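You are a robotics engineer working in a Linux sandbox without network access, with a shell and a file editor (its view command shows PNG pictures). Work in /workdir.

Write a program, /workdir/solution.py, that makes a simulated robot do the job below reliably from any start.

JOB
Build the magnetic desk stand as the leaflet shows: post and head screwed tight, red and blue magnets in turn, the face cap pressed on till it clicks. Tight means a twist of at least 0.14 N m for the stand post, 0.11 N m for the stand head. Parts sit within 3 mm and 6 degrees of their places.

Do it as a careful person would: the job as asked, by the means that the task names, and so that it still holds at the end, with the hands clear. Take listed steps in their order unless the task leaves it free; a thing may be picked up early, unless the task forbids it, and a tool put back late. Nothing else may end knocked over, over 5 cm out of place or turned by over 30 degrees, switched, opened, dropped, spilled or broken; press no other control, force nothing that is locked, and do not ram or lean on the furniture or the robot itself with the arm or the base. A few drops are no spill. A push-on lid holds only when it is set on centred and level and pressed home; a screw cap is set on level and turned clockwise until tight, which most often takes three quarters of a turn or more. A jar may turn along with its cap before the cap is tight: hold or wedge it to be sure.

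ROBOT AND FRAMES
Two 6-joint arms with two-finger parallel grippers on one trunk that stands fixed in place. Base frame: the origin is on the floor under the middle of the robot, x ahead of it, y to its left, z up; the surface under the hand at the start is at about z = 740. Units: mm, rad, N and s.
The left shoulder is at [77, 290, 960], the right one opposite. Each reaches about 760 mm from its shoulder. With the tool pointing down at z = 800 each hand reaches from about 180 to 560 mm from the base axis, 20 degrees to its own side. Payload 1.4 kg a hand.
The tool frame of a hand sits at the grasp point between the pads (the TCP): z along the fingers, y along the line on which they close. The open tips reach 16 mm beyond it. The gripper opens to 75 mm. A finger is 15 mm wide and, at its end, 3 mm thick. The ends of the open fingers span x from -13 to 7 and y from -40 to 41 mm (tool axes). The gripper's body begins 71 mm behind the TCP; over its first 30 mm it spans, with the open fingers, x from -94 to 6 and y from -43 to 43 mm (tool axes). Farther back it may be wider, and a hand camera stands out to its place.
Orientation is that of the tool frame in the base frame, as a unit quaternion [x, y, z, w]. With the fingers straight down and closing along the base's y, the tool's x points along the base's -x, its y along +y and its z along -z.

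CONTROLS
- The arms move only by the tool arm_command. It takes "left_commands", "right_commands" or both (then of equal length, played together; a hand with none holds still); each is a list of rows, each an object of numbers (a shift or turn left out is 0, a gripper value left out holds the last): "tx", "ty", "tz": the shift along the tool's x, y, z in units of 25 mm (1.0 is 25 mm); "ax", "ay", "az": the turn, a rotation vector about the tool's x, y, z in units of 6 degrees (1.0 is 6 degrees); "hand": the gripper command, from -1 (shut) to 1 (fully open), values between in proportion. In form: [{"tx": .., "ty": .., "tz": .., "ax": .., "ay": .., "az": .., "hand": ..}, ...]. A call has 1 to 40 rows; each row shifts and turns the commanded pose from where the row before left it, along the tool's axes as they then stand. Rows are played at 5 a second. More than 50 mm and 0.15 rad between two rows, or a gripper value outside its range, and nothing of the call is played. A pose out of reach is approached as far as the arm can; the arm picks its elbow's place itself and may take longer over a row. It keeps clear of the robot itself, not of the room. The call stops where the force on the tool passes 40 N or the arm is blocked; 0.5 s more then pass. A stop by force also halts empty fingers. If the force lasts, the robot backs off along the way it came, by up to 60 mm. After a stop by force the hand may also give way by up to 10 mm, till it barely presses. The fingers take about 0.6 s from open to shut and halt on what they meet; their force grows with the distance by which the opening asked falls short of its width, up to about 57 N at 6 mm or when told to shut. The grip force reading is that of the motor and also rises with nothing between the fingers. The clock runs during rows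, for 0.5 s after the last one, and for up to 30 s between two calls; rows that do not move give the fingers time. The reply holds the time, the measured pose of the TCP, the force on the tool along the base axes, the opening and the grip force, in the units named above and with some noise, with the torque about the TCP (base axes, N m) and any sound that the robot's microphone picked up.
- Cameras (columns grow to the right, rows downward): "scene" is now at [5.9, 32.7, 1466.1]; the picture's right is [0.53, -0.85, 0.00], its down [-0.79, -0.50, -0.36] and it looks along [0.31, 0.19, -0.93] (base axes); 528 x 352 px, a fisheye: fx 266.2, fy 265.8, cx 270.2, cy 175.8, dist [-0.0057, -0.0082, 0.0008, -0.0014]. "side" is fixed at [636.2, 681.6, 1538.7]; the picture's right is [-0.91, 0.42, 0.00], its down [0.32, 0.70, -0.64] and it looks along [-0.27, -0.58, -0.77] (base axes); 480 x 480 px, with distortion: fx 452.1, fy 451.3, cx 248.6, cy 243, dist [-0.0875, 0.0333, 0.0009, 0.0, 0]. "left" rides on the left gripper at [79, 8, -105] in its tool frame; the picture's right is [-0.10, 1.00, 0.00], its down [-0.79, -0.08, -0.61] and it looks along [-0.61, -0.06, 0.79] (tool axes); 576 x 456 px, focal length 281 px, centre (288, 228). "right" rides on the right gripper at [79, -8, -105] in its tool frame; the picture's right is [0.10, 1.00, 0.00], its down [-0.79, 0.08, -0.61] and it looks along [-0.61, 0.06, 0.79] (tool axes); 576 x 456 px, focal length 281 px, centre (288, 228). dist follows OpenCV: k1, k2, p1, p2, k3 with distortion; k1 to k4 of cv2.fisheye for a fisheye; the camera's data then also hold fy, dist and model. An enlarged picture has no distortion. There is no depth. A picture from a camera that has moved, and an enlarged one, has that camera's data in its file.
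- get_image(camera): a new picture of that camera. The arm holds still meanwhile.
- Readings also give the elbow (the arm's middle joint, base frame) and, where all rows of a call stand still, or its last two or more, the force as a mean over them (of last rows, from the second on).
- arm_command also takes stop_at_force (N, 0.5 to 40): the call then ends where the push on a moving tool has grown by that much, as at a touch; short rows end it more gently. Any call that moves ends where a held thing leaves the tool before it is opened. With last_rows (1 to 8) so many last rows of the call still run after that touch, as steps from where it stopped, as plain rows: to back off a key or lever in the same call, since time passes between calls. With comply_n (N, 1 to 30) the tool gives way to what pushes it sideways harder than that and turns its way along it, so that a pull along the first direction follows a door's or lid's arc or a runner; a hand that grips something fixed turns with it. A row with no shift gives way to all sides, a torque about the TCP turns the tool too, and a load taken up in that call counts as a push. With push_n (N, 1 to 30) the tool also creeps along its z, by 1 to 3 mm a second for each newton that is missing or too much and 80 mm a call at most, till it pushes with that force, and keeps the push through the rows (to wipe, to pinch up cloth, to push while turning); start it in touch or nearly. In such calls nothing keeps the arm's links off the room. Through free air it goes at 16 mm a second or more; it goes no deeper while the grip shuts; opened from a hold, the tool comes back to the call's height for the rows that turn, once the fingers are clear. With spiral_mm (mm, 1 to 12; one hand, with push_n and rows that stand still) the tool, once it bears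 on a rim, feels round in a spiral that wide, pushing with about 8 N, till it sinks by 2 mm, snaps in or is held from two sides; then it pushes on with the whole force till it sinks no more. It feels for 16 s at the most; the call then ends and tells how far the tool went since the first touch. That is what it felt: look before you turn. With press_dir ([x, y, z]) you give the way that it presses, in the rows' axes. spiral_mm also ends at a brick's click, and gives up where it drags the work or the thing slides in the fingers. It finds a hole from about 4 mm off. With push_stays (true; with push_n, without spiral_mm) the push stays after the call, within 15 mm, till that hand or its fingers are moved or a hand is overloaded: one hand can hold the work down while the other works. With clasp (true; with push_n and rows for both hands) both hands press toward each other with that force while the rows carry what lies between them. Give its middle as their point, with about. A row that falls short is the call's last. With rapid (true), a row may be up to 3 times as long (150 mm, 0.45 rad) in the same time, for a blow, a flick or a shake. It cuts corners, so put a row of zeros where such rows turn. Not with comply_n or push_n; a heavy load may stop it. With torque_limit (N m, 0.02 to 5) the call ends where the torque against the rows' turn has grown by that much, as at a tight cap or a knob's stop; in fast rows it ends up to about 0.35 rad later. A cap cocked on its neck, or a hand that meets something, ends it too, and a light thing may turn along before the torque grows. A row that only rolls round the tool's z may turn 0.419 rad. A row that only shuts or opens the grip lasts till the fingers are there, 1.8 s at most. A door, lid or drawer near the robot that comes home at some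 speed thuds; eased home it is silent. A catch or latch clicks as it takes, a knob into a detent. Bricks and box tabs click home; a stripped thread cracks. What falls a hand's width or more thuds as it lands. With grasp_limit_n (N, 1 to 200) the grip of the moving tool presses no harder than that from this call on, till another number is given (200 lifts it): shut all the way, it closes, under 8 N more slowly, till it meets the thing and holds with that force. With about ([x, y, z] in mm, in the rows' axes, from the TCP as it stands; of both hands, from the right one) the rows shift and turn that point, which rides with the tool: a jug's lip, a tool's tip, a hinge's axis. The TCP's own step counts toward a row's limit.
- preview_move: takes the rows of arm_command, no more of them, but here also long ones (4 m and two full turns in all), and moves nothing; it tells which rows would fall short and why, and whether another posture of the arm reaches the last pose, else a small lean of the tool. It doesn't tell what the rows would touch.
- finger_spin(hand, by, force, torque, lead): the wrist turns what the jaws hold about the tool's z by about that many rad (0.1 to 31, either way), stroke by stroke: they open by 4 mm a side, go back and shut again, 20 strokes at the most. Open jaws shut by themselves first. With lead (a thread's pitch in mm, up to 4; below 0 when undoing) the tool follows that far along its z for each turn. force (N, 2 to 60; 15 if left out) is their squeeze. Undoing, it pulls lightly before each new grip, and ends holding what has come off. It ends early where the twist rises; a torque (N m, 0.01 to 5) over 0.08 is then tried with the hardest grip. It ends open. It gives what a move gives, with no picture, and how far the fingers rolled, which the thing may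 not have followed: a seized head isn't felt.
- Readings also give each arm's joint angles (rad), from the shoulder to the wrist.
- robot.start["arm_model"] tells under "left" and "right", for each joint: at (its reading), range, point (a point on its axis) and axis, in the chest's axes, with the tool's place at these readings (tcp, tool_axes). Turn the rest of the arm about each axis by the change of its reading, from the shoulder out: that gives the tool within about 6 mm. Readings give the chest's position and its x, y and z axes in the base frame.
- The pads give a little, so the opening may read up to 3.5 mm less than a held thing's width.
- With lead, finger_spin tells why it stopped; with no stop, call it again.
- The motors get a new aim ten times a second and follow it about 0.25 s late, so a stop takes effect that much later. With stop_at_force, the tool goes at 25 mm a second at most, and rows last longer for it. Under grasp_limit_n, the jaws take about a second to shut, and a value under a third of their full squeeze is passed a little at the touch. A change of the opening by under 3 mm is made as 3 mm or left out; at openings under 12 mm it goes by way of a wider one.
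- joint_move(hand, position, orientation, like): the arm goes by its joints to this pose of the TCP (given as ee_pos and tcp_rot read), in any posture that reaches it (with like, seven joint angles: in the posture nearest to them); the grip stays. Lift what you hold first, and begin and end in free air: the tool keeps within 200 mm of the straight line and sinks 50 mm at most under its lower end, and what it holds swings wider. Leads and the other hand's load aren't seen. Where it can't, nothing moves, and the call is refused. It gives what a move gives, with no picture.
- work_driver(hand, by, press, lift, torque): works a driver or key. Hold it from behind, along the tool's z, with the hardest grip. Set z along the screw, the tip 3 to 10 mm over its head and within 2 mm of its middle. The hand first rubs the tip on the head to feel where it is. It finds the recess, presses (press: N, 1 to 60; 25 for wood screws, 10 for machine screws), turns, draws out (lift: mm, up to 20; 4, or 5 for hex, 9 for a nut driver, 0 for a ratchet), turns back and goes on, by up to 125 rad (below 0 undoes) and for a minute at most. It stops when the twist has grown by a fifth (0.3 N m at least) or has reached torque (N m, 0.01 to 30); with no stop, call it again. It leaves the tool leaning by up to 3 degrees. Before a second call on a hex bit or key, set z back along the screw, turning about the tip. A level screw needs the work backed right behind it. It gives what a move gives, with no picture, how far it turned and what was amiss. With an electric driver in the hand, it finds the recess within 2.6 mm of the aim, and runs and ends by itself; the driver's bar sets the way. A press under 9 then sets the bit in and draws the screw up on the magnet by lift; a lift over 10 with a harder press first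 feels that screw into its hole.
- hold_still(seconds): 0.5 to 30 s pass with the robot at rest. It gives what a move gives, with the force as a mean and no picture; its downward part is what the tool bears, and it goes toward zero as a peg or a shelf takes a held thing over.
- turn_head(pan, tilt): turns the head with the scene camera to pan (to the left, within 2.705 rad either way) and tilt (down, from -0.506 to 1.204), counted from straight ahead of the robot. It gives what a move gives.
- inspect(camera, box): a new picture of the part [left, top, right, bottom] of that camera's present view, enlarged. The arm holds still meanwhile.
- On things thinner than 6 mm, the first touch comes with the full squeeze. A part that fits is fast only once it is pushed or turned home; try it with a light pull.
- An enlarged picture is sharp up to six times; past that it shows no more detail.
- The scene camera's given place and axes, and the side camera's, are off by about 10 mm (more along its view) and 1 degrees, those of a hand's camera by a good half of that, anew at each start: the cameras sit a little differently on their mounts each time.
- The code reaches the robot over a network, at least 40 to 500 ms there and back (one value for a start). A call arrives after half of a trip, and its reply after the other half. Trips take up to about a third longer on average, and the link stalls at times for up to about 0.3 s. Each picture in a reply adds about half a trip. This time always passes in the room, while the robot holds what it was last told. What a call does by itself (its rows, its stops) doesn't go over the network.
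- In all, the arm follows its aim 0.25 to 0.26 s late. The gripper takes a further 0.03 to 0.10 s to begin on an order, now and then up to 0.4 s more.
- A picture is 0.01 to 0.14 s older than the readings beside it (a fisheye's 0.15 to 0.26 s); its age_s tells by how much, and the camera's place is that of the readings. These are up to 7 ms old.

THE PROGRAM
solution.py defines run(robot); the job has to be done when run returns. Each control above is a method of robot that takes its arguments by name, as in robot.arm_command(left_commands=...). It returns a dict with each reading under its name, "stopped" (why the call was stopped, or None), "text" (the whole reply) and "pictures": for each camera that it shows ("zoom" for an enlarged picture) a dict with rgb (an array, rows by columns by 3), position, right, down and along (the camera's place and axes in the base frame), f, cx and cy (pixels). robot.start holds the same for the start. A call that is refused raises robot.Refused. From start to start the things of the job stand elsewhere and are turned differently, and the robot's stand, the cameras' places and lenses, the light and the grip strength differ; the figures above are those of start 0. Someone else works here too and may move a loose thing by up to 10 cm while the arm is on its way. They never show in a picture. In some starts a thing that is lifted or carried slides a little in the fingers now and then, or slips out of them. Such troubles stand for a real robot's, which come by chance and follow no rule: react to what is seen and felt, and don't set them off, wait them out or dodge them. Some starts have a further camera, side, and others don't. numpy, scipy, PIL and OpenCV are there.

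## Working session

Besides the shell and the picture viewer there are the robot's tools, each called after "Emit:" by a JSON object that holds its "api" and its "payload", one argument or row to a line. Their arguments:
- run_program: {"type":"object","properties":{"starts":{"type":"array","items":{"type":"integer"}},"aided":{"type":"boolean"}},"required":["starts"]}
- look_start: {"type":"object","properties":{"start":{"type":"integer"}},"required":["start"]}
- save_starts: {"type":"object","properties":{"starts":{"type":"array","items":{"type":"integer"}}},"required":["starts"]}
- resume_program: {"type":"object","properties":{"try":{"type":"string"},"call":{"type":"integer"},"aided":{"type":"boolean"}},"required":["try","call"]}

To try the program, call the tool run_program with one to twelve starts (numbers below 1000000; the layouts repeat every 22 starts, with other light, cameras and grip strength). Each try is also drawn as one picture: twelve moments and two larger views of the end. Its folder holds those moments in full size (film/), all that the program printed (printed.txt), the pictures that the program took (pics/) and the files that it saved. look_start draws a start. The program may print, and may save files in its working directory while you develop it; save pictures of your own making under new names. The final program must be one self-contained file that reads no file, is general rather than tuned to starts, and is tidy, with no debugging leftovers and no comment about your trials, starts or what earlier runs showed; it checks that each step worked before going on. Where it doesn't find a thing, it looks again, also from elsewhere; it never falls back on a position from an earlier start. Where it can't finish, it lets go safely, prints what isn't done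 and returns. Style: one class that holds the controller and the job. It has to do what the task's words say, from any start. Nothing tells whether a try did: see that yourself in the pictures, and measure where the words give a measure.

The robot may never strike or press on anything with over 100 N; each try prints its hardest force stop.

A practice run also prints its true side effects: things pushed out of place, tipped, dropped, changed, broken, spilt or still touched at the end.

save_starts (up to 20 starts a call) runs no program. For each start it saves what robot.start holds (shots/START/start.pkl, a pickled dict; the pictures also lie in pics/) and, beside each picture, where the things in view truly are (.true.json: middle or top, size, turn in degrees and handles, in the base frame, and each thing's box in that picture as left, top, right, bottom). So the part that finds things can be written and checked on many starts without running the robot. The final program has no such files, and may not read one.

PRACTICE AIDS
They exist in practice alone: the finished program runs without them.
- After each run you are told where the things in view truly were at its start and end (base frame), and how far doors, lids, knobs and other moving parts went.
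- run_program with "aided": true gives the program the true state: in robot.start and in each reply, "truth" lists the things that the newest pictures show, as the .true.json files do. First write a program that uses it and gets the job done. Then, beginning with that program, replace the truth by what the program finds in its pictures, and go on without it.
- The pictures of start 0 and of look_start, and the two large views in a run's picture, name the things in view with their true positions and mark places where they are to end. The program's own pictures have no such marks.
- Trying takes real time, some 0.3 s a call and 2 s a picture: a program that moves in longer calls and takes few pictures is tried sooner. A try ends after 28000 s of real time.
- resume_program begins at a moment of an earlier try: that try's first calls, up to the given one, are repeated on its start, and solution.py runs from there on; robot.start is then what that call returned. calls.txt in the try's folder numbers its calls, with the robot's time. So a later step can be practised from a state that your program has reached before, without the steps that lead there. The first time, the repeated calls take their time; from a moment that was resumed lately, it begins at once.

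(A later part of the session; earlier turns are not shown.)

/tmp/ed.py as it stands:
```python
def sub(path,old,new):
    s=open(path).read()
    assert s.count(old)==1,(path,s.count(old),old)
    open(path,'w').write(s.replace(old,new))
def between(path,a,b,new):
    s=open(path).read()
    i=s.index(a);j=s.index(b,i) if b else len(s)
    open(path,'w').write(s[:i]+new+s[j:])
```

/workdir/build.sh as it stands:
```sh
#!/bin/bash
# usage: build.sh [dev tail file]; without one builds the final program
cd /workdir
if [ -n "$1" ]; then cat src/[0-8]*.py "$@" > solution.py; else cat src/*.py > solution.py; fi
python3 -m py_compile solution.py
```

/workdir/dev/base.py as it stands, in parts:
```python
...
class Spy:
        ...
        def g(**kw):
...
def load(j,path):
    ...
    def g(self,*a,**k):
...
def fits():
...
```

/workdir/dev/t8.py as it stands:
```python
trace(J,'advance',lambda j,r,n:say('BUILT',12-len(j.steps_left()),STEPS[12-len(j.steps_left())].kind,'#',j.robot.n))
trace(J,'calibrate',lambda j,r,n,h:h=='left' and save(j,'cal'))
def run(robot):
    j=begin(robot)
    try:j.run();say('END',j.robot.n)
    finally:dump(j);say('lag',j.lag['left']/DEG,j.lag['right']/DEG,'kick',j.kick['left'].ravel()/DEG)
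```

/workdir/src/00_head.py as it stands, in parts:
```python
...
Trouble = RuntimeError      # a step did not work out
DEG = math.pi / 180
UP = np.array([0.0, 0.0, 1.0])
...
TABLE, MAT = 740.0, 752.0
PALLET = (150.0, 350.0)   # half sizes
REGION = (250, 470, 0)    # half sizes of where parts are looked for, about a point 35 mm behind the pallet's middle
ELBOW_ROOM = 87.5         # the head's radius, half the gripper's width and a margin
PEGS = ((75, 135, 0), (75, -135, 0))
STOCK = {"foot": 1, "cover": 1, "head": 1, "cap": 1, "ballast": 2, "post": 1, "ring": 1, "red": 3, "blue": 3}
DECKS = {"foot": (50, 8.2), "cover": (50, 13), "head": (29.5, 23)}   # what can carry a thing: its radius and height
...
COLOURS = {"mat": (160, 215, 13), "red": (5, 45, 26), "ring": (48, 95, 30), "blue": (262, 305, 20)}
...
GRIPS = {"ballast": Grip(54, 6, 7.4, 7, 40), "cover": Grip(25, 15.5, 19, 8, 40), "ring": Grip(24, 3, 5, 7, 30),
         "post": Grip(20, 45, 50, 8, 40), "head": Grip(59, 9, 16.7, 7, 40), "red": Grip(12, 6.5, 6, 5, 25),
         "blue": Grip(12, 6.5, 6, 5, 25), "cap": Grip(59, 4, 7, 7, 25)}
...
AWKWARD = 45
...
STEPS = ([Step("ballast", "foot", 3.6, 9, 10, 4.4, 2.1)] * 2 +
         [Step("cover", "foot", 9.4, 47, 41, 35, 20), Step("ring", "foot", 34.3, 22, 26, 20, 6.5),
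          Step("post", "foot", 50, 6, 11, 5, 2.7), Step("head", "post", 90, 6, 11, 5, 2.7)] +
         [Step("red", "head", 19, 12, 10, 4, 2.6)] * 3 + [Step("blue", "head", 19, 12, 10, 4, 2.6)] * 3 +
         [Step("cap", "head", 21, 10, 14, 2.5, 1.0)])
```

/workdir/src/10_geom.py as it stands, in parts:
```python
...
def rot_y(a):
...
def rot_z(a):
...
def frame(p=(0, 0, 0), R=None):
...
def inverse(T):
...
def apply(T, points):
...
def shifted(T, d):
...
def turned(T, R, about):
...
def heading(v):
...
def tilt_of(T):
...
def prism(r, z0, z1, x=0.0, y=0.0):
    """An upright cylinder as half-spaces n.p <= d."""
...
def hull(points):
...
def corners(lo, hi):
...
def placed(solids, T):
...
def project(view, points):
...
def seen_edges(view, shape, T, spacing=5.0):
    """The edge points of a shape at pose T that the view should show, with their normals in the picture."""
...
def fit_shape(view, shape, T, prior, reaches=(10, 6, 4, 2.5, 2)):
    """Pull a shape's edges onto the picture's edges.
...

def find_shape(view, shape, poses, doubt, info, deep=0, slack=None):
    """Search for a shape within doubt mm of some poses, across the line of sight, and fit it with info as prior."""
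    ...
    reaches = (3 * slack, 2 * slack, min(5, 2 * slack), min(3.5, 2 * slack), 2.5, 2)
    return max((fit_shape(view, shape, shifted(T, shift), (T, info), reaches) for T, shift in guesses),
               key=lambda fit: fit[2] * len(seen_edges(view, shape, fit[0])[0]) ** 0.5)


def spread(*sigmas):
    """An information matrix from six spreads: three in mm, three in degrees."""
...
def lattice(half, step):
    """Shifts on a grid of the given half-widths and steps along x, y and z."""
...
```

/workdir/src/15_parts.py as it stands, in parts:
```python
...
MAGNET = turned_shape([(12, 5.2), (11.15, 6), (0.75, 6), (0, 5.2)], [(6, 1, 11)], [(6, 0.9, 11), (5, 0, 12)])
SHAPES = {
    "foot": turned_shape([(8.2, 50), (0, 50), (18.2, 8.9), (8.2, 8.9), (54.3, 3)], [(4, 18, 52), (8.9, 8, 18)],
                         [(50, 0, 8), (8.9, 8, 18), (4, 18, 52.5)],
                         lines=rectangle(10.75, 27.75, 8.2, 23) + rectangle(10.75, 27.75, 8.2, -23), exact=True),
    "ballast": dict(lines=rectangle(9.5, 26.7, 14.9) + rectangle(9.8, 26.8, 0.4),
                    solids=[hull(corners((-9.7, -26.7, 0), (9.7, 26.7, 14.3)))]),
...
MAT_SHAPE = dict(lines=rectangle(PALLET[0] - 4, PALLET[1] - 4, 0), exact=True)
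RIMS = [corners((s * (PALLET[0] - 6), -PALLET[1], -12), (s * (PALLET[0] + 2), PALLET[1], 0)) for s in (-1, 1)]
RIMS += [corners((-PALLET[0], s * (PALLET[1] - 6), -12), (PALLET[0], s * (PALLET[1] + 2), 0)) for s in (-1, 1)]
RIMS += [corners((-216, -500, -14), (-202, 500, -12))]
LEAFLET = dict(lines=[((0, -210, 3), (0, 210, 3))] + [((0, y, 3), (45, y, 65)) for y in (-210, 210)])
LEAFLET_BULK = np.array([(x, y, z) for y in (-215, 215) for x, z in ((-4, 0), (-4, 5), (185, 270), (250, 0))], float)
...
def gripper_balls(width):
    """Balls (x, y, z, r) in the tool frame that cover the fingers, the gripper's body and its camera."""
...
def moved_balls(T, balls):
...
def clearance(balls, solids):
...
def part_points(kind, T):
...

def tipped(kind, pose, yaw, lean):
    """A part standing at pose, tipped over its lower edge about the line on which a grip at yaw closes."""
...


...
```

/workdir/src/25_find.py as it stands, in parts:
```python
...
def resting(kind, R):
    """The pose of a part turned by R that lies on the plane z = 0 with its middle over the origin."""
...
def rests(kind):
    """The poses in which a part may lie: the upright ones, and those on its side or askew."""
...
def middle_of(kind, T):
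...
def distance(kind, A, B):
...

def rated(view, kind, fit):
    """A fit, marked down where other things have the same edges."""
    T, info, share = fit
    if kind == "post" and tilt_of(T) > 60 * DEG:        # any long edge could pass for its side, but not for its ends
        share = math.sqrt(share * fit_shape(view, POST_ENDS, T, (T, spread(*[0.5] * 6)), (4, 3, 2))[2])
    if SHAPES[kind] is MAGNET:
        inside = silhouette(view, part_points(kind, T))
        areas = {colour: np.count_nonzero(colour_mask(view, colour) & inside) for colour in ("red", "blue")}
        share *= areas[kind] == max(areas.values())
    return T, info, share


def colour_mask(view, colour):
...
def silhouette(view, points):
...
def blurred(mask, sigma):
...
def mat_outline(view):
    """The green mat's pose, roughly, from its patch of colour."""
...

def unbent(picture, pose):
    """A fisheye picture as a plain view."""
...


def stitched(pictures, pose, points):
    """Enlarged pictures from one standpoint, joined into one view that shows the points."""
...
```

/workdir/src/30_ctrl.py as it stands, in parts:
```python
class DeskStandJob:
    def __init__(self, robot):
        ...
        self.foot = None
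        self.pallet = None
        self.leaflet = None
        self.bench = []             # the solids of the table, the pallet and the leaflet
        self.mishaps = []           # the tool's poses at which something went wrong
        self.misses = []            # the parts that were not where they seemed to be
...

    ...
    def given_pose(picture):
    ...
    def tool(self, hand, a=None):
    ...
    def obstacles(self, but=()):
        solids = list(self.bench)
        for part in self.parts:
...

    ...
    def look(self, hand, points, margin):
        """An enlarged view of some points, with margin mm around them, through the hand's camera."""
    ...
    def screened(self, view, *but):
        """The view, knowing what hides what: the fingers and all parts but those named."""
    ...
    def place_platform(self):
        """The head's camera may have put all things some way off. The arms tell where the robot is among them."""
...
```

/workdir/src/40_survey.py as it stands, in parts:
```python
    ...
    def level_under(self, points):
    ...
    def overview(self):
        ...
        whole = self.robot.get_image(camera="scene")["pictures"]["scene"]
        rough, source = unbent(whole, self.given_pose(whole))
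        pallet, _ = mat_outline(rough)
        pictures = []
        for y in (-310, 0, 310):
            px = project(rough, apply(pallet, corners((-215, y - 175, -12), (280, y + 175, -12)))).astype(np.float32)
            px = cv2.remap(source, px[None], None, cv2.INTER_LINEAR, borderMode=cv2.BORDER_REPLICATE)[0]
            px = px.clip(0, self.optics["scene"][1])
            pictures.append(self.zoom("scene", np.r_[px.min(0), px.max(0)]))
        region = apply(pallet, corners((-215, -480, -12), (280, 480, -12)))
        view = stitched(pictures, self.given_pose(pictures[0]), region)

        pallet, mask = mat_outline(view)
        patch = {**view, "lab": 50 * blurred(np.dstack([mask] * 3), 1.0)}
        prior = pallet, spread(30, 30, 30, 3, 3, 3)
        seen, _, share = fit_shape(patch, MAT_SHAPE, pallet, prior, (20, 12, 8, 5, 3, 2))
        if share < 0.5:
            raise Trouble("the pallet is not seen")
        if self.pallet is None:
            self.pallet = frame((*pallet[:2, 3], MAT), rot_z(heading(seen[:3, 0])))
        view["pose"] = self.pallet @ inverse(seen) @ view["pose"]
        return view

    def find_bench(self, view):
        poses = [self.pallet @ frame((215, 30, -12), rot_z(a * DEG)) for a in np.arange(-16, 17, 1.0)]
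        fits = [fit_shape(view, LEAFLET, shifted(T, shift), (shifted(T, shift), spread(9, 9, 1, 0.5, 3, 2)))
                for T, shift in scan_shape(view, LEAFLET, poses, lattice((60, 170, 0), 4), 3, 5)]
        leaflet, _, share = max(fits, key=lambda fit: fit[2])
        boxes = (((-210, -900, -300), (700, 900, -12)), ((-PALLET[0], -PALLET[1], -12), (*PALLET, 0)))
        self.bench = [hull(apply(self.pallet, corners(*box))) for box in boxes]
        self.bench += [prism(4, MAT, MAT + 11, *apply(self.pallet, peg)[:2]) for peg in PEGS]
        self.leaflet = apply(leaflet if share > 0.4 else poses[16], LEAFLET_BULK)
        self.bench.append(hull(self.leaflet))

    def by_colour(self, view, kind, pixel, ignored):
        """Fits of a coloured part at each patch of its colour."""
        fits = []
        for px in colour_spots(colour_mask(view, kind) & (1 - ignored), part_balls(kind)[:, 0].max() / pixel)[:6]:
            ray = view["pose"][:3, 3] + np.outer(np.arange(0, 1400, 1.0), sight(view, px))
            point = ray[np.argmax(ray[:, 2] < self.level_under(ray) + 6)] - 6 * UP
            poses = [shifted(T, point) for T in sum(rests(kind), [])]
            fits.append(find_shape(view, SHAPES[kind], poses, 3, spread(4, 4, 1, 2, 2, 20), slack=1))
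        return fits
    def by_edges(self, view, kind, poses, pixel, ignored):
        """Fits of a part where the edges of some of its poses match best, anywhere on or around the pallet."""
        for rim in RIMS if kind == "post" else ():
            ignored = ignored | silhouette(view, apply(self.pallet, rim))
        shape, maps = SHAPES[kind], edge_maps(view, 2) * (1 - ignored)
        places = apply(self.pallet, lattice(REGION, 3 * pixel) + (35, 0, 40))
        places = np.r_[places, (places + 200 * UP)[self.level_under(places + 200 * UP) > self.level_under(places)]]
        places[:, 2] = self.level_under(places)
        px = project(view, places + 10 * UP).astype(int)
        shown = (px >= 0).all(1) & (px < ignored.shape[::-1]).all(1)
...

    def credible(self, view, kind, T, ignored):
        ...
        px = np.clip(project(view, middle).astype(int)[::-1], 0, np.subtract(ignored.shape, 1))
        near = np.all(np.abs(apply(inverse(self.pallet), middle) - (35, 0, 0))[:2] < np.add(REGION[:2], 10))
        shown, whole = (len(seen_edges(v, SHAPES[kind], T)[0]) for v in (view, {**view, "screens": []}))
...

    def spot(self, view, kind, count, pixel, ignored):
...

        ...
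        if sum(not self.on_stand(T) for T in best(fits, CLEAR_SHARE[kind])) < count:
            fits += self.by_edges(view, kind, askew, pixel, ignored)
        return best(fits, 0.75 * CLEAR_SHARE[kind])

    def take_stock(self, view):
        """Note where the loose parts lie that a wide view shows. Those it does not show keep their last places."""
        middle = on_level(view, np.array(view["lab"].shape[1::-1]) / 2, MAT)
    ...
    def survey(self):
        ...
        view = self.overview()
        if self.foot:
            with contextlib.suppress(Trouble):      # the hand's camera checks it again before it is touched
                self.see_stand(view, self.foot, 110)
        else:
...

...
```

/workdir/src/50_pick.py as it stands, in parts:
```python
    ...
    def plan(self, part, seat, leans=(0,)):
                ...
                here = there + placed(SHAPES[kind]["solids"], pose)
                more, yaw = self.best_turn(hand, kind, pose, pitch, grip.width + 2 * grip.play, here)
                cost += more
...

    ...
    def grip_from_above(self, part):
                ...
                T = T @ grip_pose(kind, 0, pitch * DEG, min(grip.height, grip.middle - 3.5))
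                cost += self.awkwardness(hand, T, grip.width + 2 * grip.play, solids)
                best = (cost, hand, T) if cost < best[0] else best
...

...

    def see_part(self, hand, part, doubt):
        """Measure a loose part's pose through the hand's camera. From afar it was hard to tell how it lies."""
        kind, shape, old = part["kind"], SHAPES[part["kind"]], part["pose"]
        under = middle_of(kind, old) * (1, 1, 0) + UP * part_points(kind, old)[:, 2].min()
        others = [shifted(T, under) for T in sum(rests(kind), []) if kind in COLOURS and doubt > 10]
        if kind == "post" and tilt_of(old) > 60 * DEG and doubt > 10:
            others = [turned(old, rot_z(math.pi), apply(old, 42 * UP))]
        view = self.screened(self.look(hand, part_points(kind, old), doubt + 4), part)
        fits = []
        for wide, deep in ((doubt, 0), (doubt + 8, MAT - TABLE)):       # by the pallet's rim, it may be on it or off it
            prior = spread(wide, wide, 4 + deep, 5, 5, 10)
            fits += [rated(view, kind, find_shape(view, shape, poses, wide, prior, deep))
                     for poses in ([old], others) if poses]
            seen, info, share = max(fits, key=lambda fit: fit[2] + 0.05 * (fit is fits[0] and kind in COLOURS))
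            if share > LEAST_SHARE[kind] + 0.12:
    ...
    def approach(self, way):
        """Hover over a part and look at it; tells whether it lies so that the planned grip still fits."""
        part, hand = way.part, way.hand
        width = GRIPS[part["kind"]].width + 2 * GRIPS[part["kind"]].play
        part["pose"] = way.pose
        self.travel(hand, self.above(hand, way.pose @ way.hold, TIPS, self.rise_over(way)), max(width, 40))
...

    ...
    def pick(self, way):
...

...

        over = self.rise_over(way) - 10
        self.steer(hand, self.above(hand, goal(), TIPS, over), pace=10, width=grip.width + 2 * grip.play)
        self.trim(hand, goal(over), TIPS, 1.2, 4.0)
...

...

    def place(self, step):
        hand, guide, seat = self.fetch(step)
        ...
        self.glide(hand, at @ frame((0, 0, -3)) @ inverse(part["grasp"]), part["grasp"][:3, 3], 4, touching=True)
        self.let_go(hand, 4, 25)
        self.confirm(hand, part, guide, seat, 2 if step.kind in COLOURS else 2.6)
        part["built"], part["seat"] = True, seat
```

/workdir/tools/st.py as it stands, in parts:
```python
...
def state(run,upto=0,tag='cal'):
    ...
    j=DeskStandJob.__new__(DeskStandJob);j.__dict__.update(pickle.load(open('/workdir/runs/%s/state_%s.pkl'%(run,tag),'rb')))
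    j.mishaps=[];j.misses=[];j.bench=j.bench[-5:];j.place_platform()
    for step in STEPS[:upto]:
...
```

```bash
cd /workdir && rm -rf backup_043 && cp -r src backup_043 && python3 - <<'E'
import sys;sys.path.insert(0,'tools')
from ed import sub
# --- pallet
sub('src/30_ctrl.py','''        self.pallet = None
        self.leaflet = None
        self.bench = []             # the solids of the table, the pallet and the leaflet
''','''        self.eye = None             # the pose of the head's camera
        self.table = None           # the table's axes: the pose that the pallet had at first
        self.pallet = None
        self.leaflet = None
        self.bench = []             # the solids of the table, the leaflet and the robot's platform
''')
sub('src/30_ctrl.py','solids = list(self.bench)','solids = self.bench + placed(PALLET_SOLIDS, self.pallet)')
sub('src/15_parts.py','''RIMS += [corners((-216, -500, -14), (-202, 500, -12))]
''','''PALLET_SOLIDS = [hull(corners((-PALLET[0], -PALLET[1], -12), (*PALLET, 0)))] + [prism(4, 0, 11, *p[:2]) for p in PEGS]
TABLE_EDGE = corners((-216, -500, -14), (-202, 500, -12))
TABLE_BULK = corners((-210, -900, -300), (700, 900, -12))
''')
sub('src/40_survey.py','''        rough, source = unbent(whole, self.given_pose(whole))
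        pallet, _ = mat_outline(rough)
        pictures = []
        for y in (-310, 0, 310):
            px = project(rough, apply(pallet, corners((-215, y - 175, -12), (280, y + 175, -12)))).astype(np.float32)
''','''        rough, source = unbent(whole, self.eye if self.foot else self.given_pose(whole))
        table = self.table if self.foot else mat_outline(rough)[0]
        pictures = []
        for y in (-310, 0, 310):
            px = project(rough, apply(table, corners((-215, y - 175, -12), (280, y + 175, -12)))).astype(np.float32)
''')
sub('src/40_survey.py','''        region = apply(pallet, corners((-215, -480, -12), (280, 480, -12)))
        view = stitched(pictures, self.given_pose(pictures[0]), region)

        pallet, mask = mat_outline(view)
        patch = {**view, "lab": 50 * blurred(np.dstack([mask] * 3), 1.0)}
        prior = pallet, spread(30, 30, 30, 3, 3, 3)
        seen, _, share = fit_shape(patch, MAT_SHAPE, pallet, prior, (20, 12, 8, 5, 3, 2))
        if share < 0.5:
            raise Trouble("the pallet is not seen")
        if self.pallet is None:
            self.pallet = frame((*pallet[:2, 3], MAT), rot_z(heading(seen[:3, 0])))
        view["pose"] = self.pallet @ inverse(seen) @ view["pose"]
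        return view

    def find_bench(self, view):
        poses = [self.pallet @ frame((215, 30, -12), rot_z(a * DEG)) for a in np.arange(-16, 17, 1.0)]
''','''        return stitched(pictures, rough["pose"], apply(table, corners((-215, -480, -12), (280, 480, -12))))

    def find_bench(self, view):
        """Set the head's camera right by the level mat, then find the leaflet."""
        rough, seen = mat_pose(view)
        self.table = self.pallet = frame(rough[:3, 3], rot_z(heading(seen[:3, 0])))
        self.eye = view["pose"] = self.table @ inverse(seen) @ view["pose"]
        poses = [self.table @ frame((215, 30, -12), rot_z(a * DEG)) for a in np.arange(-16, 17, 1.0)]
''')
sub('src/40_survey.py','''        boxes = (((-210, -900, -300), (700, 900, -12)), ((-PALLET[0], -PALLET[1], -12), (*PALLET, 0)))
        self.bench = [hull(apply(self.pallet, corners(*box))) for box in boxes]
        self.bench += [prism(4, MAT, MAT + 11, *apply(self.pallet, peg)[:2]) for peg in PEGS]
        self.leaflet = apply(leaflet if share > 0.4 else poses[16], LEAFLET_BULK)
        self.bench.append(hull(self.leaflet))
''','''        self.leaflet = apply(leaflet if share > 0.4 else poses[16], LEAFLET_BULK)
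        self.bench = [hull(apply(self.table, TABLE_BULK)), hull(self.leaflet)]

    def follow_pallet(self, view):
        """The pallet is loose, and takes along what lies on it."""
        _, seen = mat_pose(view)
        pallet = frame((*seen[:2, 3], MAT), rot_z(heading(seen[:3, 0])))
        for part in [p for p in self.parts if self.level_under(p["pose"][:3, 3]) > TABLE]:
            part["pose"] = pallet @ inverse(self.pallet) @ part["pose"]
        self.pallet = pallet
''')
sub('src/25_find.py','''def unbent(picture, pose):''','''def mat_pose(view):
    """The mat's rough pose and, from its edges, its exact one."""
    rough, mask = mat_outline(view)
    patch = {**view, "lab": 50 * blurred(np.dstack([mask] * 3), 1.0)}
    seen, _, share = fit_shape(patch, MAT_SHAPE, rough, (rough, spread(30, 30, 30, 3, 3, 3)), (20, 12, 8, 5, 3, 2))
    if share < 0.5:
        raise Trouble("the pallet is not seen")
    return rough, seen


def unbent(picture, pose):''')
sub('src/40_survey.py','''        if self.foot:
            with contextlib''','''        if self.foot:
            self.follow_pallet(view)
            with contextlib''')
sub('src/40_survey.py','''        for rim in RIMS if kind == "post" else ():
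            ignored = ignored | silhouette(view, apply(self.pallet, rim))
''','''        for rim in (*apply(self.pallet, RIMS), apply(self.table, TABLE_EDGE)) if kind == "post" else ():
            ignored = ignored | silhouette(view, rim)
''')
sub('src/40_survey.py','places = apply(self.pallet, lattice(REGION','places = apply(self.table, lattice(REGION')
sub('src/40_survey.py','apply(inverse(self.pallet), middle) - (35, 0, 0)','apply(inverse(self.table), middle) - (35, 0, 0)')
# --- post
sub('src/40_survey.py','px = project(view, places + 10 * UP).astype(int)','px = project(view, places + middle_of(kind, poses[0])).astype(int)')
sub('src/40_survey.py','''            fits += self.by_edges(view, kind, askew, pixel, ignored)
''','''            fits += self.by_edges(view, kind, askew, pixel, ignored)
        if kind == "post":
            poses = [tipped(kind, self.pallet @ frame(PEGS[0]), yaw * DEG, PEG_LEAN) for yaw in range(0, 360, 10)]
            fits.append(find_shape(view, SHAPES[kind], poses, 3, spread(2, 2, 1, 2, 2, 2), slack=2))
''')
sub('src/00_head.py','''PEGS = ((75, 135, 0), (75, -135, 0))
''','''PEGS = ((75, 135, 0), (75, -135, 0))    # of the post and the head
PEG_LEAN = 19 * DEG                     # how far the post can tip over on its peg
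''')
sub('src/15_parts.py','''def tipped(kind, pose, yaw, lean):''','''def gape(kind, pose):
    """How wide the fingers open to come straight down around a part; a leaning post needs more."""
    return 72 if kind == "post" and 7 * DEG < tilt_of(pose) < 60 * DEG else GRIPS[kind].width + 2 * GRIPS[kind].play


def tipped(kind, pose, yaw, lean):''')
sub('src/50_pick.py','self.best_turn(hand, kind, pose, pitch, grip.width + 2 * grip.play, here)','self.best_turn(hand, kind, pose, pitch, gape(kind, pose), here)')
sub('src/50_pick.py','self.awkwardness(hand, T, grip.width + 2 * grip.play, solids)','self.awkwardness(hand, T, gape(kind, pose), solids)')
sub('src/50_pick.py','''        part, hand = way.part, way.hand
        width = GRIPS[part["kind"]].width + 2 * GRIPS[part["kind"]].play
''','''        part, hand, width = way.part, way.hand, gape(way.part["kind"], way.pose)
''')
sub('src/50_pick.py','pace=10, width=grip.width + 2 * grip.play)','pace=10, width=gape(kind, way.pose))')
# --- letting go
sub('src/50_pick.py','''        self.let_go(hand, 4, 25)
''','''        self.let_go(hand, self.room_to_open(hand), 25)
''')
sub('src/50_pick.py','''    def place(self, step):''','''    def room_to_open(self, hand):
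        """How far each finger should leave the held part, so as to brush neither it nor its neighbours."""
        def room(play):
            balls = moved_balls(self.tool(hand), gripper_balls(GRIPS[self.held["kind"]].width + 2 * play))
            return min(play / 2, clearance(balls, self.obstacles()) + play / 4)

        return max((4, 3, 2), key=room)

    def place(self, step):''')
sub('tools/st.py',"j.bench=j.bench[-5:];j.place_platform()","""j.bench=j.bench[-5::4] if len(j.bench)>4 else j.bench;j.table=getattr(j,'table',j.pallet);j.place_platform()""")
E
./build.sh; cat tools/vis.py | head -30; python3 - <<'E'
import json,glob
for f in sorted(glob.glob('/workdir/runs/043_start100/pics/*.json'))[:9]:
    d=json.load(open(f));print(f[-18:],d.get('position'),d.get('right'),d.get('along'))
E
```

```text
import sys,pickle,glob,os
sys.path.insert(0,'/workdir/tools')
for f in sorted(glob.glob('/workdir/src/[0-2]*.py')): exec(compile(open(f).read(),f,'exec'))
from mont import mont
from truth import truth
np.set_printoptions(precision=2,suppress=True,linewidth=200)
def campose(c): 
    U,_,V=np.linalg.svd(np.array([c['right'],c['down'],c['along']]).T);return frame(c['position'],U@V)
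def draw(view,items,scale=1,crop=None):
    im=cv2.resize(view['rgb'],None,fx=scale,fy=scale,interpolation=cv2.INTER_CUBIC).copy()
    for (shape,T),col in zip(items,[(255,0,255),(255,255,0),(0,255,255),(255,128,0)]*5):
        _,px,_=seen_edges(view,shape,T,7)
        for p in px: cv2.circle(im,tuple(np.round(((p+.5)*scale-.5)*16).astype(int)),10,col,-1,cv2.LINE_AA,4)
    return im
def load_views(run,idx):
    V=pickle.load(open(glob.glob(f'/workdir/runs/{run}*/views.pkl')[0],'rb'));out=[]
    for i in idx:
        o=V[i];v=make_view(dict(rgb=o['rgb'],f=o['f'],cx=o['centre'][0]+.5,cy=o['centre'][1]+.5),o['pose']);out.append({**o,**v})
    return out
def last_fit(v,kind):
    f=[f for f in v['fits'].values() if f[0]==kind][-1];v['screens']=f[4];return f[1]

def load_view(run,i):
    o=pickle.load(open(f'/workdir/runs/{run}/v/{i:03d}.pkl','rb'));rgb=cv2.imdecode(o['png'],1);o.pop('slack',0)
    return {**o,**make_view(dict(rgb=rgb,f=o['f'],cx=o['centre'][0]+.5,cy=o['centre'][1]+.5),o['pose'])}
pics/000_left.json [239.4, 104.4, 1073.3] [0.1098, 0.9939, -0.0096] [0.5969, -0.0736, -0.7989]
ics/000_right.json [265.7, -202.7, 1071.5] [-0.1051, 0.9944, -0.0107] [0.6115, 0.0561, -0.7893]
ics/000_scene.json [49.5, -15.0, 1506.8] [-0.1554, -0.9878, 0.0] [0.7578, -0.1192, -0.6414]
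pics/000_side.json [962.1, 530.0, 1484.6] [-0.6947, 0.7193, 0.0] [-0.5356, -0.5173, -0.6675]
ics/009_scene.json [32.0, -0.1, 1480.2] [-0.0011, -1.0, 0.0] [0.5415, -0.0006, -0.8407]
pics/010_zoom.json [32.0, -0.1, 1480.2] [-0.0011, -1.0, 0.0] [0.5415, -0.0006, -0.8407]
pics/011_zoom.json [32.0, -0.1, 1480.2] [-0.0011, -1.0, 0.0] [0.5415, -0.0006, -0.8407]
pics/012_zoom.json [32.0, -0.1, 1480.2] [-0.0011, -1.0, 0.0] [0.5415, -0.0006, -0.8407]
pics/017_zoom.json [292.8, -171.8, 954.6] [-0.6066, 0.7949, -0.0035] [0.4914, 0.3714, -0.7879]
```

```bash
cd /workdir && cat > /tmp/hue.py <<'E'
import sys,re;sys.path.insert(0,'/workdir/tools')
from st import *
rows=[]
for d in sorted(glob.glob('/workdir/runs/0[34][13789]_start*')):
    run=d.split('/')[-1]
    if run<'037':continue
    for l in open(d+'/log.txt'):
        m=re.match(r' see v(\d+) red',l)
        if not m:continue
        v=load_view(run,int(m[1]));f=max(v['fits'].values(),key=lambda f:f[2]);v['screens']=f[4];T=f[1]
        px=0.7*seen_edges(v,MAGNET,T)[1]+0.3*project(v,middle_of('red',T))
        c=cv2.remap(v['lab'],px[None].astype(np.float32),None,cv2.INTER_LINEAR)[0]
        L,a,b=np.median(c,0);rows.append((math.degrees(math.atan2(b,a))%360,math.hypot(a,b),L,f[2],run,m[1]))
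rows.sort();print(len(rows))
R=[r for r in rows if r[0]<150];B=[r for r in rows if r[0]>=150]
for g in(R,B):
    for r in g[:3]+g[-3:]:print(np.round(r[:4],2),*r[4:])
    print('least chroma',min(r[1] for r in g))
E
OMP_NUM_THREADS=1 python3 /tmp/hue.py
```

```text
480
[16.75  9.05  4.11  0.71] 043_start94 184
[20.4  12.51  9.04  0.78] 039_start43 120
[20.64  7.85  4.3   0.75] 039_start43 108
[36.21 38.09 21.69  0.75] 039_start48 114
[37.05 40.32 25.92  0.79] 039_start48 101
[40.45 11.25 19.13  0.77] 041_start71 118
least chroma 4.736176418011621
[155.06   1.33   3.35   0.65] 041_start71 120
[246.15   4.93   3.95   0.78] 038_start39 153
[248.53   2.19   2.34   0.62] 041_start72 159
[284.05  42.01  36.48   0.74] 041_start72 157
[284.31  38.82  33.14   0.72] 041_start80 135
[284.34  46.76  40.45   0.82] 041_start80 138
least chroma 1.3345593747665103
```

```bash
cd /workdir && python3 - <<'E'
import sys;sys.path.insert(0,'tools')
from ed import sub
sub('src/25_find.py','''def rated(view, kind, fit):
    """A fit, marked down where other things have the same edges."""
''','''def rated(view, kind, fit, taken=()):
    """A fit, marked down where other things have the same edges, such as like parts at the taken poses."""
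''')
sub('src/25_find.py','''    if SHAPES[kind] is MAGNET:
        inside = silhouette(view, part_points(kind, T))
        areas = {colour: np.count_nonzero(colour_mask(view, colour) & inside) for colour in ("red", "blue")}
        share *= areas[kind] == max(areas.values())
    return T, info, share
''','''    if SHAPES[kind] is MAGNET:
        inside = 0.7 * seen_edges(view, MAGNET, T)[1] + 0.3 * project(view, middle_of(kind, T))
        columns, rows = inside.astype(int).clip(0, np.subtract(view["lab"].shape[1::-1], 1)).T
        warmth = view["lab"][rows, columns, 2].sum() / max(len(rows), 1)
        share *= (warmth if kind == "red" else -warmth) > -2
    return T, info, share * all(distance(kind, T, other) > 10 for other in taken)
''')
sub('src/10_geom.py','''def find_shape(view, shape, poses, doubt, info, deep=0, slack=None):''','''def find_shape(view, shape, poses, doubt, info, deep=0, slack=None, rate=lambda fit: fit):''')
sub('src/10_geom.py','''    return max((fit_shape(view, shape, shifted(T, shift), (T, info), reaches) for T, shift in guesses),''','''    return max((rate(fit_shape(view, shape, shifted(T, shift), (T, info), reaches)) for T, shift in guesses),''')
sub('src/50_pick.py','''        under = middle_of(kind, old) * (1, 1, 0) + UP * part_points(kind, old)[:, 2].min()
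        others = [shifted(T, under) for T in sum(rests(kind), []) if kind in COLOURS and doubt > 10]
        if kind == "post" and tilt_of(old) > 60 * DEG and doubt > 10:
            others = [turned(old, rot_z(math.pi), apply(old, 42 * UP))]
        view = self.screened(self.look(hand, part_points(kind, old), doubt + 4), part)
        fits = []
''','''        view = self.screened(self.look(hand, part_points(kind, old), doubt + 4), part)
        fits, rate = [], functools.partial(rated, view, kind, taken=[p["pose"] for p in self.built(kind)])
''')
sub('src/50_pick.py','''            fits += [rated(view, kind, find_shape(view, shape, poses, wide, prior, deep))
                     for poses in ([old], others) if poses]
''','''            fits += [find_shape(view, shape, poses, wide, prior, deep, rate=rate)
                     for poses in [[old]] + (self.other_lies(kind, old) if doubt > 10 else [])]
''')
sub('src/50_pick.py','''    def see_part(self, hand, part, doubt):
        """Measure a loose part's pose through the hand's camera. From afar it was hard to tell how it lies."""
''','''    def other_lies(self, kind, pose):
        """Groups of poses that are hard to tell from this one from afar."""
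        if kind not in COLOURS:
            turned_round = turned(pose, rot_z(math.pi), apply(pose, 42 * UP))
            return [[turned_round]] if kind == "post" and tilt_of(pose) > 60 * DEG else []
        under = frame(middle_of(kind, pose) * (1, 1, 0) + UP * part_points(kind, pose)[:, 2].min())
        cocked = [[tipped(kind, under, yaw * DEG, 25 * DEG)] for yaw in range(0, 360, 45) if self.on_stand(pose)]
        return [[under @ T for T in sum(rests(kind), [])]] + cocked

    def see_part(self, hand, part, doubt):
        """Measure a loose part's pose through the hand's camera."""
''')
E
./build.sh; cat > /tmp/ck.py <<'E'
import sys,re;sys.path.insert(0,'/workdir/tools')
from st import *
run='043_start94';ims=[]
def P(a):return frame((573.2+18.12*math.cos(a*DEG),89.5+18.12*math.sin(a*DEG),900))
lying=lambda x,y:shifted(resting('red',rot_y(90*DEG)),(x,y,904))
for n,kind,old,taken,doubt in((153,'red',lying(585,79),(-161,79),14),(154,'red',frame((578,75,900)),(-161,79),14),(178,'red',lying(576,84),(-41,79),14),(179,'red',None,(-41,79),4),(205,'blue',frame((568,70,904)),(139,19),14),(208,'blue',frame((568,70,904)),(139,19),14),(209,'blue',frame((568,70,904)),(139,19),14)):
    j=state(run,6);j.foot['pose']=frame((573,89,752));v=load_view(run,n);f=max(v['fits'].values(),key=lambda f:f[2]);v['screens']=f[4]
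    j.look=lambda *a:v;j.screened=lambda v,*a:v
    j.parts=j.built()+[dict(kind=kind,built=True,pose=P(a)) for a in taken]
    p=dict(kind=kind,built=False,pose=f[1] if old is None else old);j.parts.append(p);t=time.time()
    try:j.see_part('left',p,doubt);print(n,p['pose'][:3,3],round(tilt_of(p['pose'])/DEG),round(fit_shape(v,MAGNET,p['pose'],(p['pose'],spread(*[.3]*6)),(2,))[2],2),round(time.time()-t,1))
    except Trouble as e:print(n,e)
    ims.append(cv2.resize(draw(v,[(MAGNET,p['pose'])]),(400,316)))
ims.append(ims[0]*0);cv2.imwrite('v/m.png',np.vstack([np.hstack(ims[:4]),np.hstack(ims[4:])])[...,::-1])
E
OMP_NUM_THREADS=1 python3 /tmp/ck.py; sed -i 's/np.median(c,0)/np.mean(c,0)/; s/math.hypot(a,b),L/abs(b),L/' /tmp/hue.py; OMP_NUM_THREADS=1 python3 /tmp/hue.py
```

```text
153 [587.2   82.05 902.99] 27 0.77 1.4
154 [587.02  84.18 902.56] 27 0.8 1.3
178 [567.58  87.39 909.72] 90 0.73 1.4
179 [576.08  78.18 909.87] 90 0.83 0.2
205 [576.08  69.25 902.26] 30 0.81 4.0
208 [568.25  73.21 906.42] 26 0.52 1.3
209 [572.63  73.54 904.65] 29 0.6 1.3
480
[16.96  2.59  5.91  0.71] 043_start94 184
[18.56  2.59  6.12  0.75] 039_start43 108
[18.64  3.87 10.25  0.78] 039_start43 120
[36.17 24.5  26.13  0.79] 039_start48 101
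[36.4  29.74 31.68  0.82] 039_start48 100
[142.29   0.67   3.35   0.65] 041_start71 120
least chroma 0.6714688
[222.02   3.32  12.86   0.47] 037_start35 146
[233.93   4.53  15.65   0.55] 037_start35 145
[250.44   2.18   2.35   0.62] 041_start72 159
[283.96  35.28  33.92   0.72] 041_start80 135
[284.03  39.69  37.75   0.74] 041_start72 157
[284.07  43.76  42.4    0.82] 041_start80 138
least chroma 2.1796894
```

View /workdir/v/m.png

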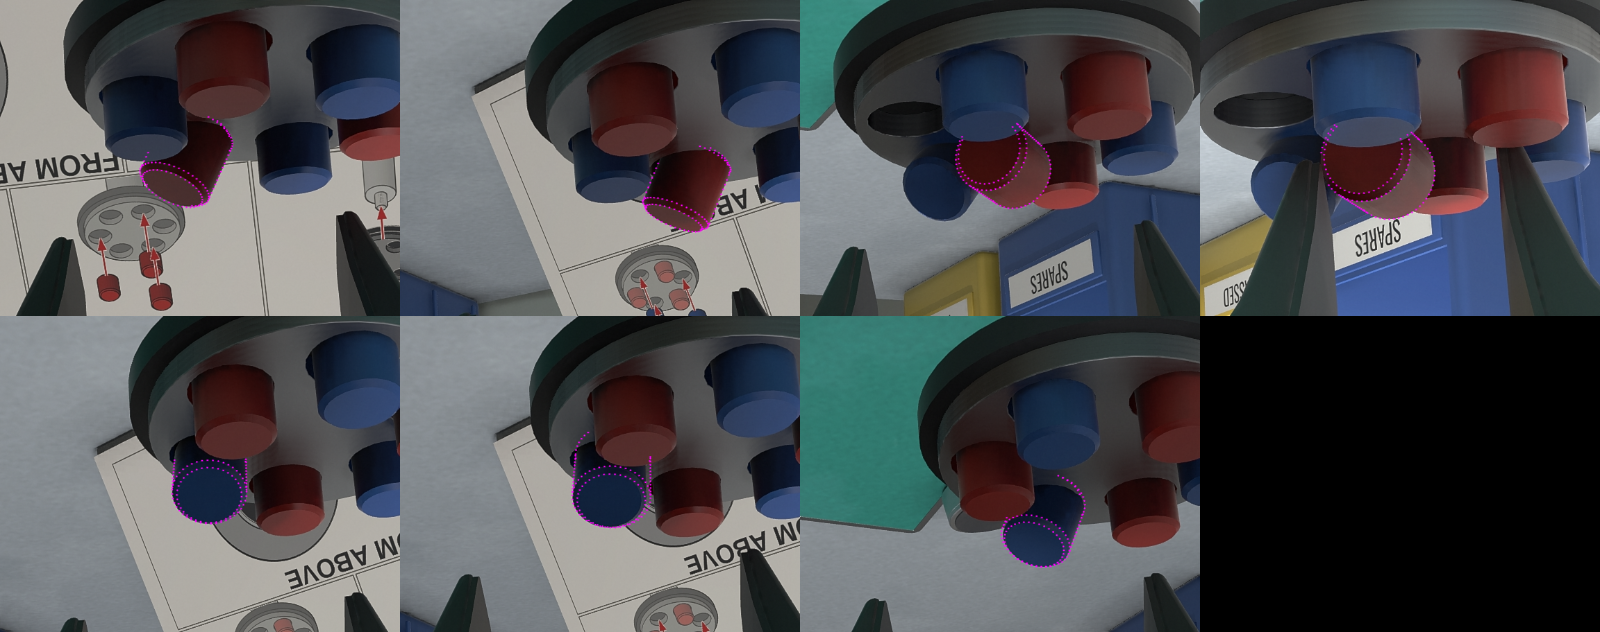

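```bash
cd /workdir && sed -i 's/yaw \* DEG, 25 \* DEG)\] for yaw/yaw * DEG, 28 * DEG)] for yaw/' src/50_pick.py && cat > /tmp/ck2.py <<'E'
import sys,re;sys.path.insert(0,'/workdir/tools')
from st import *
rng=np.random.default_rng(1)
def full(j,step,p):
    g,seat=j.seat_for(step);w=j.plan(p,g['pose']@seat);txt='%.0f'%w.cost
    if w.cost>AWKWARD:
        d=j.detour(w,g['pose']@seat);txt+='>'+('none' if not d else ('S' if tilt_of(d.rest)>.3 else 'R')+'%.0f'%d.cost)
    return txt
for run in sys.argv[2:]:
    out=[]
    for k in range(6 if sys.argv[1]=='m' else 8):
      if sys.argv[1]=='m':
        j=state(run,12);p=(j.built('red')+j.built('blue'))[k];p['built']=False
        p['pose']=shifted(p['pose']@frame(R=rot_z(rng.uniform(0,6.3))@rot_y(28*DEG)),2.8*UP)
        out.append(full(j,STEPS[6 if k<3 else 9],p))
      else:
        j=state(run,4);p=j.loose('post')[0];p['pose']=tipped('post',j.pallet@frame(PEGS[0]),k*45*DEG,PEG_LEAN)
        out.append(full(j,STEPS[4],p))
    print(run,out,flush=True)
E
cat > /tmp/ck3.py <<'E'
import sys,re;sys.path.insert(0,'/workdir/tools')
from st import *
run='043_start100'
show=lambda j:' '.join('%s%s%s'%(p['kind'],tuple(int(x) for x in p['pose'][:2,3]),'t%d'%(tilt_of(p['pose'])/DEG) if tilt_of(p['pose'])>.1 else '') for p in j.parts).replace(', ',',')
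for n,u in((11,0),(21,0),(37,2),(40,2)):
    j=state(run,u);v=load_view(run,n);v['pose']=load_view(run,1)['pose'];j.overview=lambda:v
    j.survey();print(n,j.pallet[:2,3],show(j))
E
export OMP_NUM_THREADS=1; python3 /tmp/ck2.py m 043_start94 043_start100 043_start90 > /tmp/a.txt 2>&1 & python3 /tmp/ck3.py; python3 /tmp/ck2.py p 043_start94 043_start100 043_start90; wait; cat /tmp/a.txt
```

```text
11 [506.81  -6.61] foot(547,-6) cover(602,338) head(546,-195) cap(669,-271)t15 ballast(477,128) ballast(412,128) post(582,128) ring(433,259) red(465,-272) red(450,-240) red(371,-185) blue(405,-272) blue(401,-235) blue(346,9)
21 [506.86  -6.58] foot(547,-6) cover(602,338) head(546,-195) cap(669,-271)t16 ballast(477,128) ballast(412,128) post(583,128) ring(433,259) red(465,-272) red(450,-240) red(371,-185) blue(405,-272) blue(401,-235) blue(349,3)t89
37 [516.11  38.13] foot(556,38) ballast(533,38) ballast(579,38) cover(606,384) head(558,-150) cap(686,-239)t16 post(591,174)t18 ring(438,302) red(463,-197) red(478,-229) red(383,-142) blue(414,-192) blue(418,-229) blue(340,9)t90
40 [516.08  38.09] foot(556,38) ballast(533,38) ballast(579,38) cover(606,384) head(558,-150) cap(686,-239)t16 post(591,173)t18 ring(439,302) red(463,-197) red(478,-229) red(383,-142) blue(418,-229) blue(414,-192) blue(340,9)t90
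043_start94 ['18', '12', '5', '5', '5', '5', '6', '15']
043_start100 ['16', '9', '7', '7', '7', '6', '7', '16']
043_start90 ['1', '1', '1', '1', '1', '1', '1', '1']
043_start94 ['96>S29', '93>S15', '74>S12', '106>S12', '46>S13', '101>S22']
043_start100 ['157>S12', '64>S23', '40', '76>S21', '48>S10', '68>S5']
043_start90 ['32', '30', '40', '38', '43', '75>S14']
```

```bash
cd /workdir && ./build.sh && awk 'length>120{print FILENAME": "FNR": "length}' src/*.py
./build.sh dev/base.py dev/t8.py
```

```text
(no output)
```

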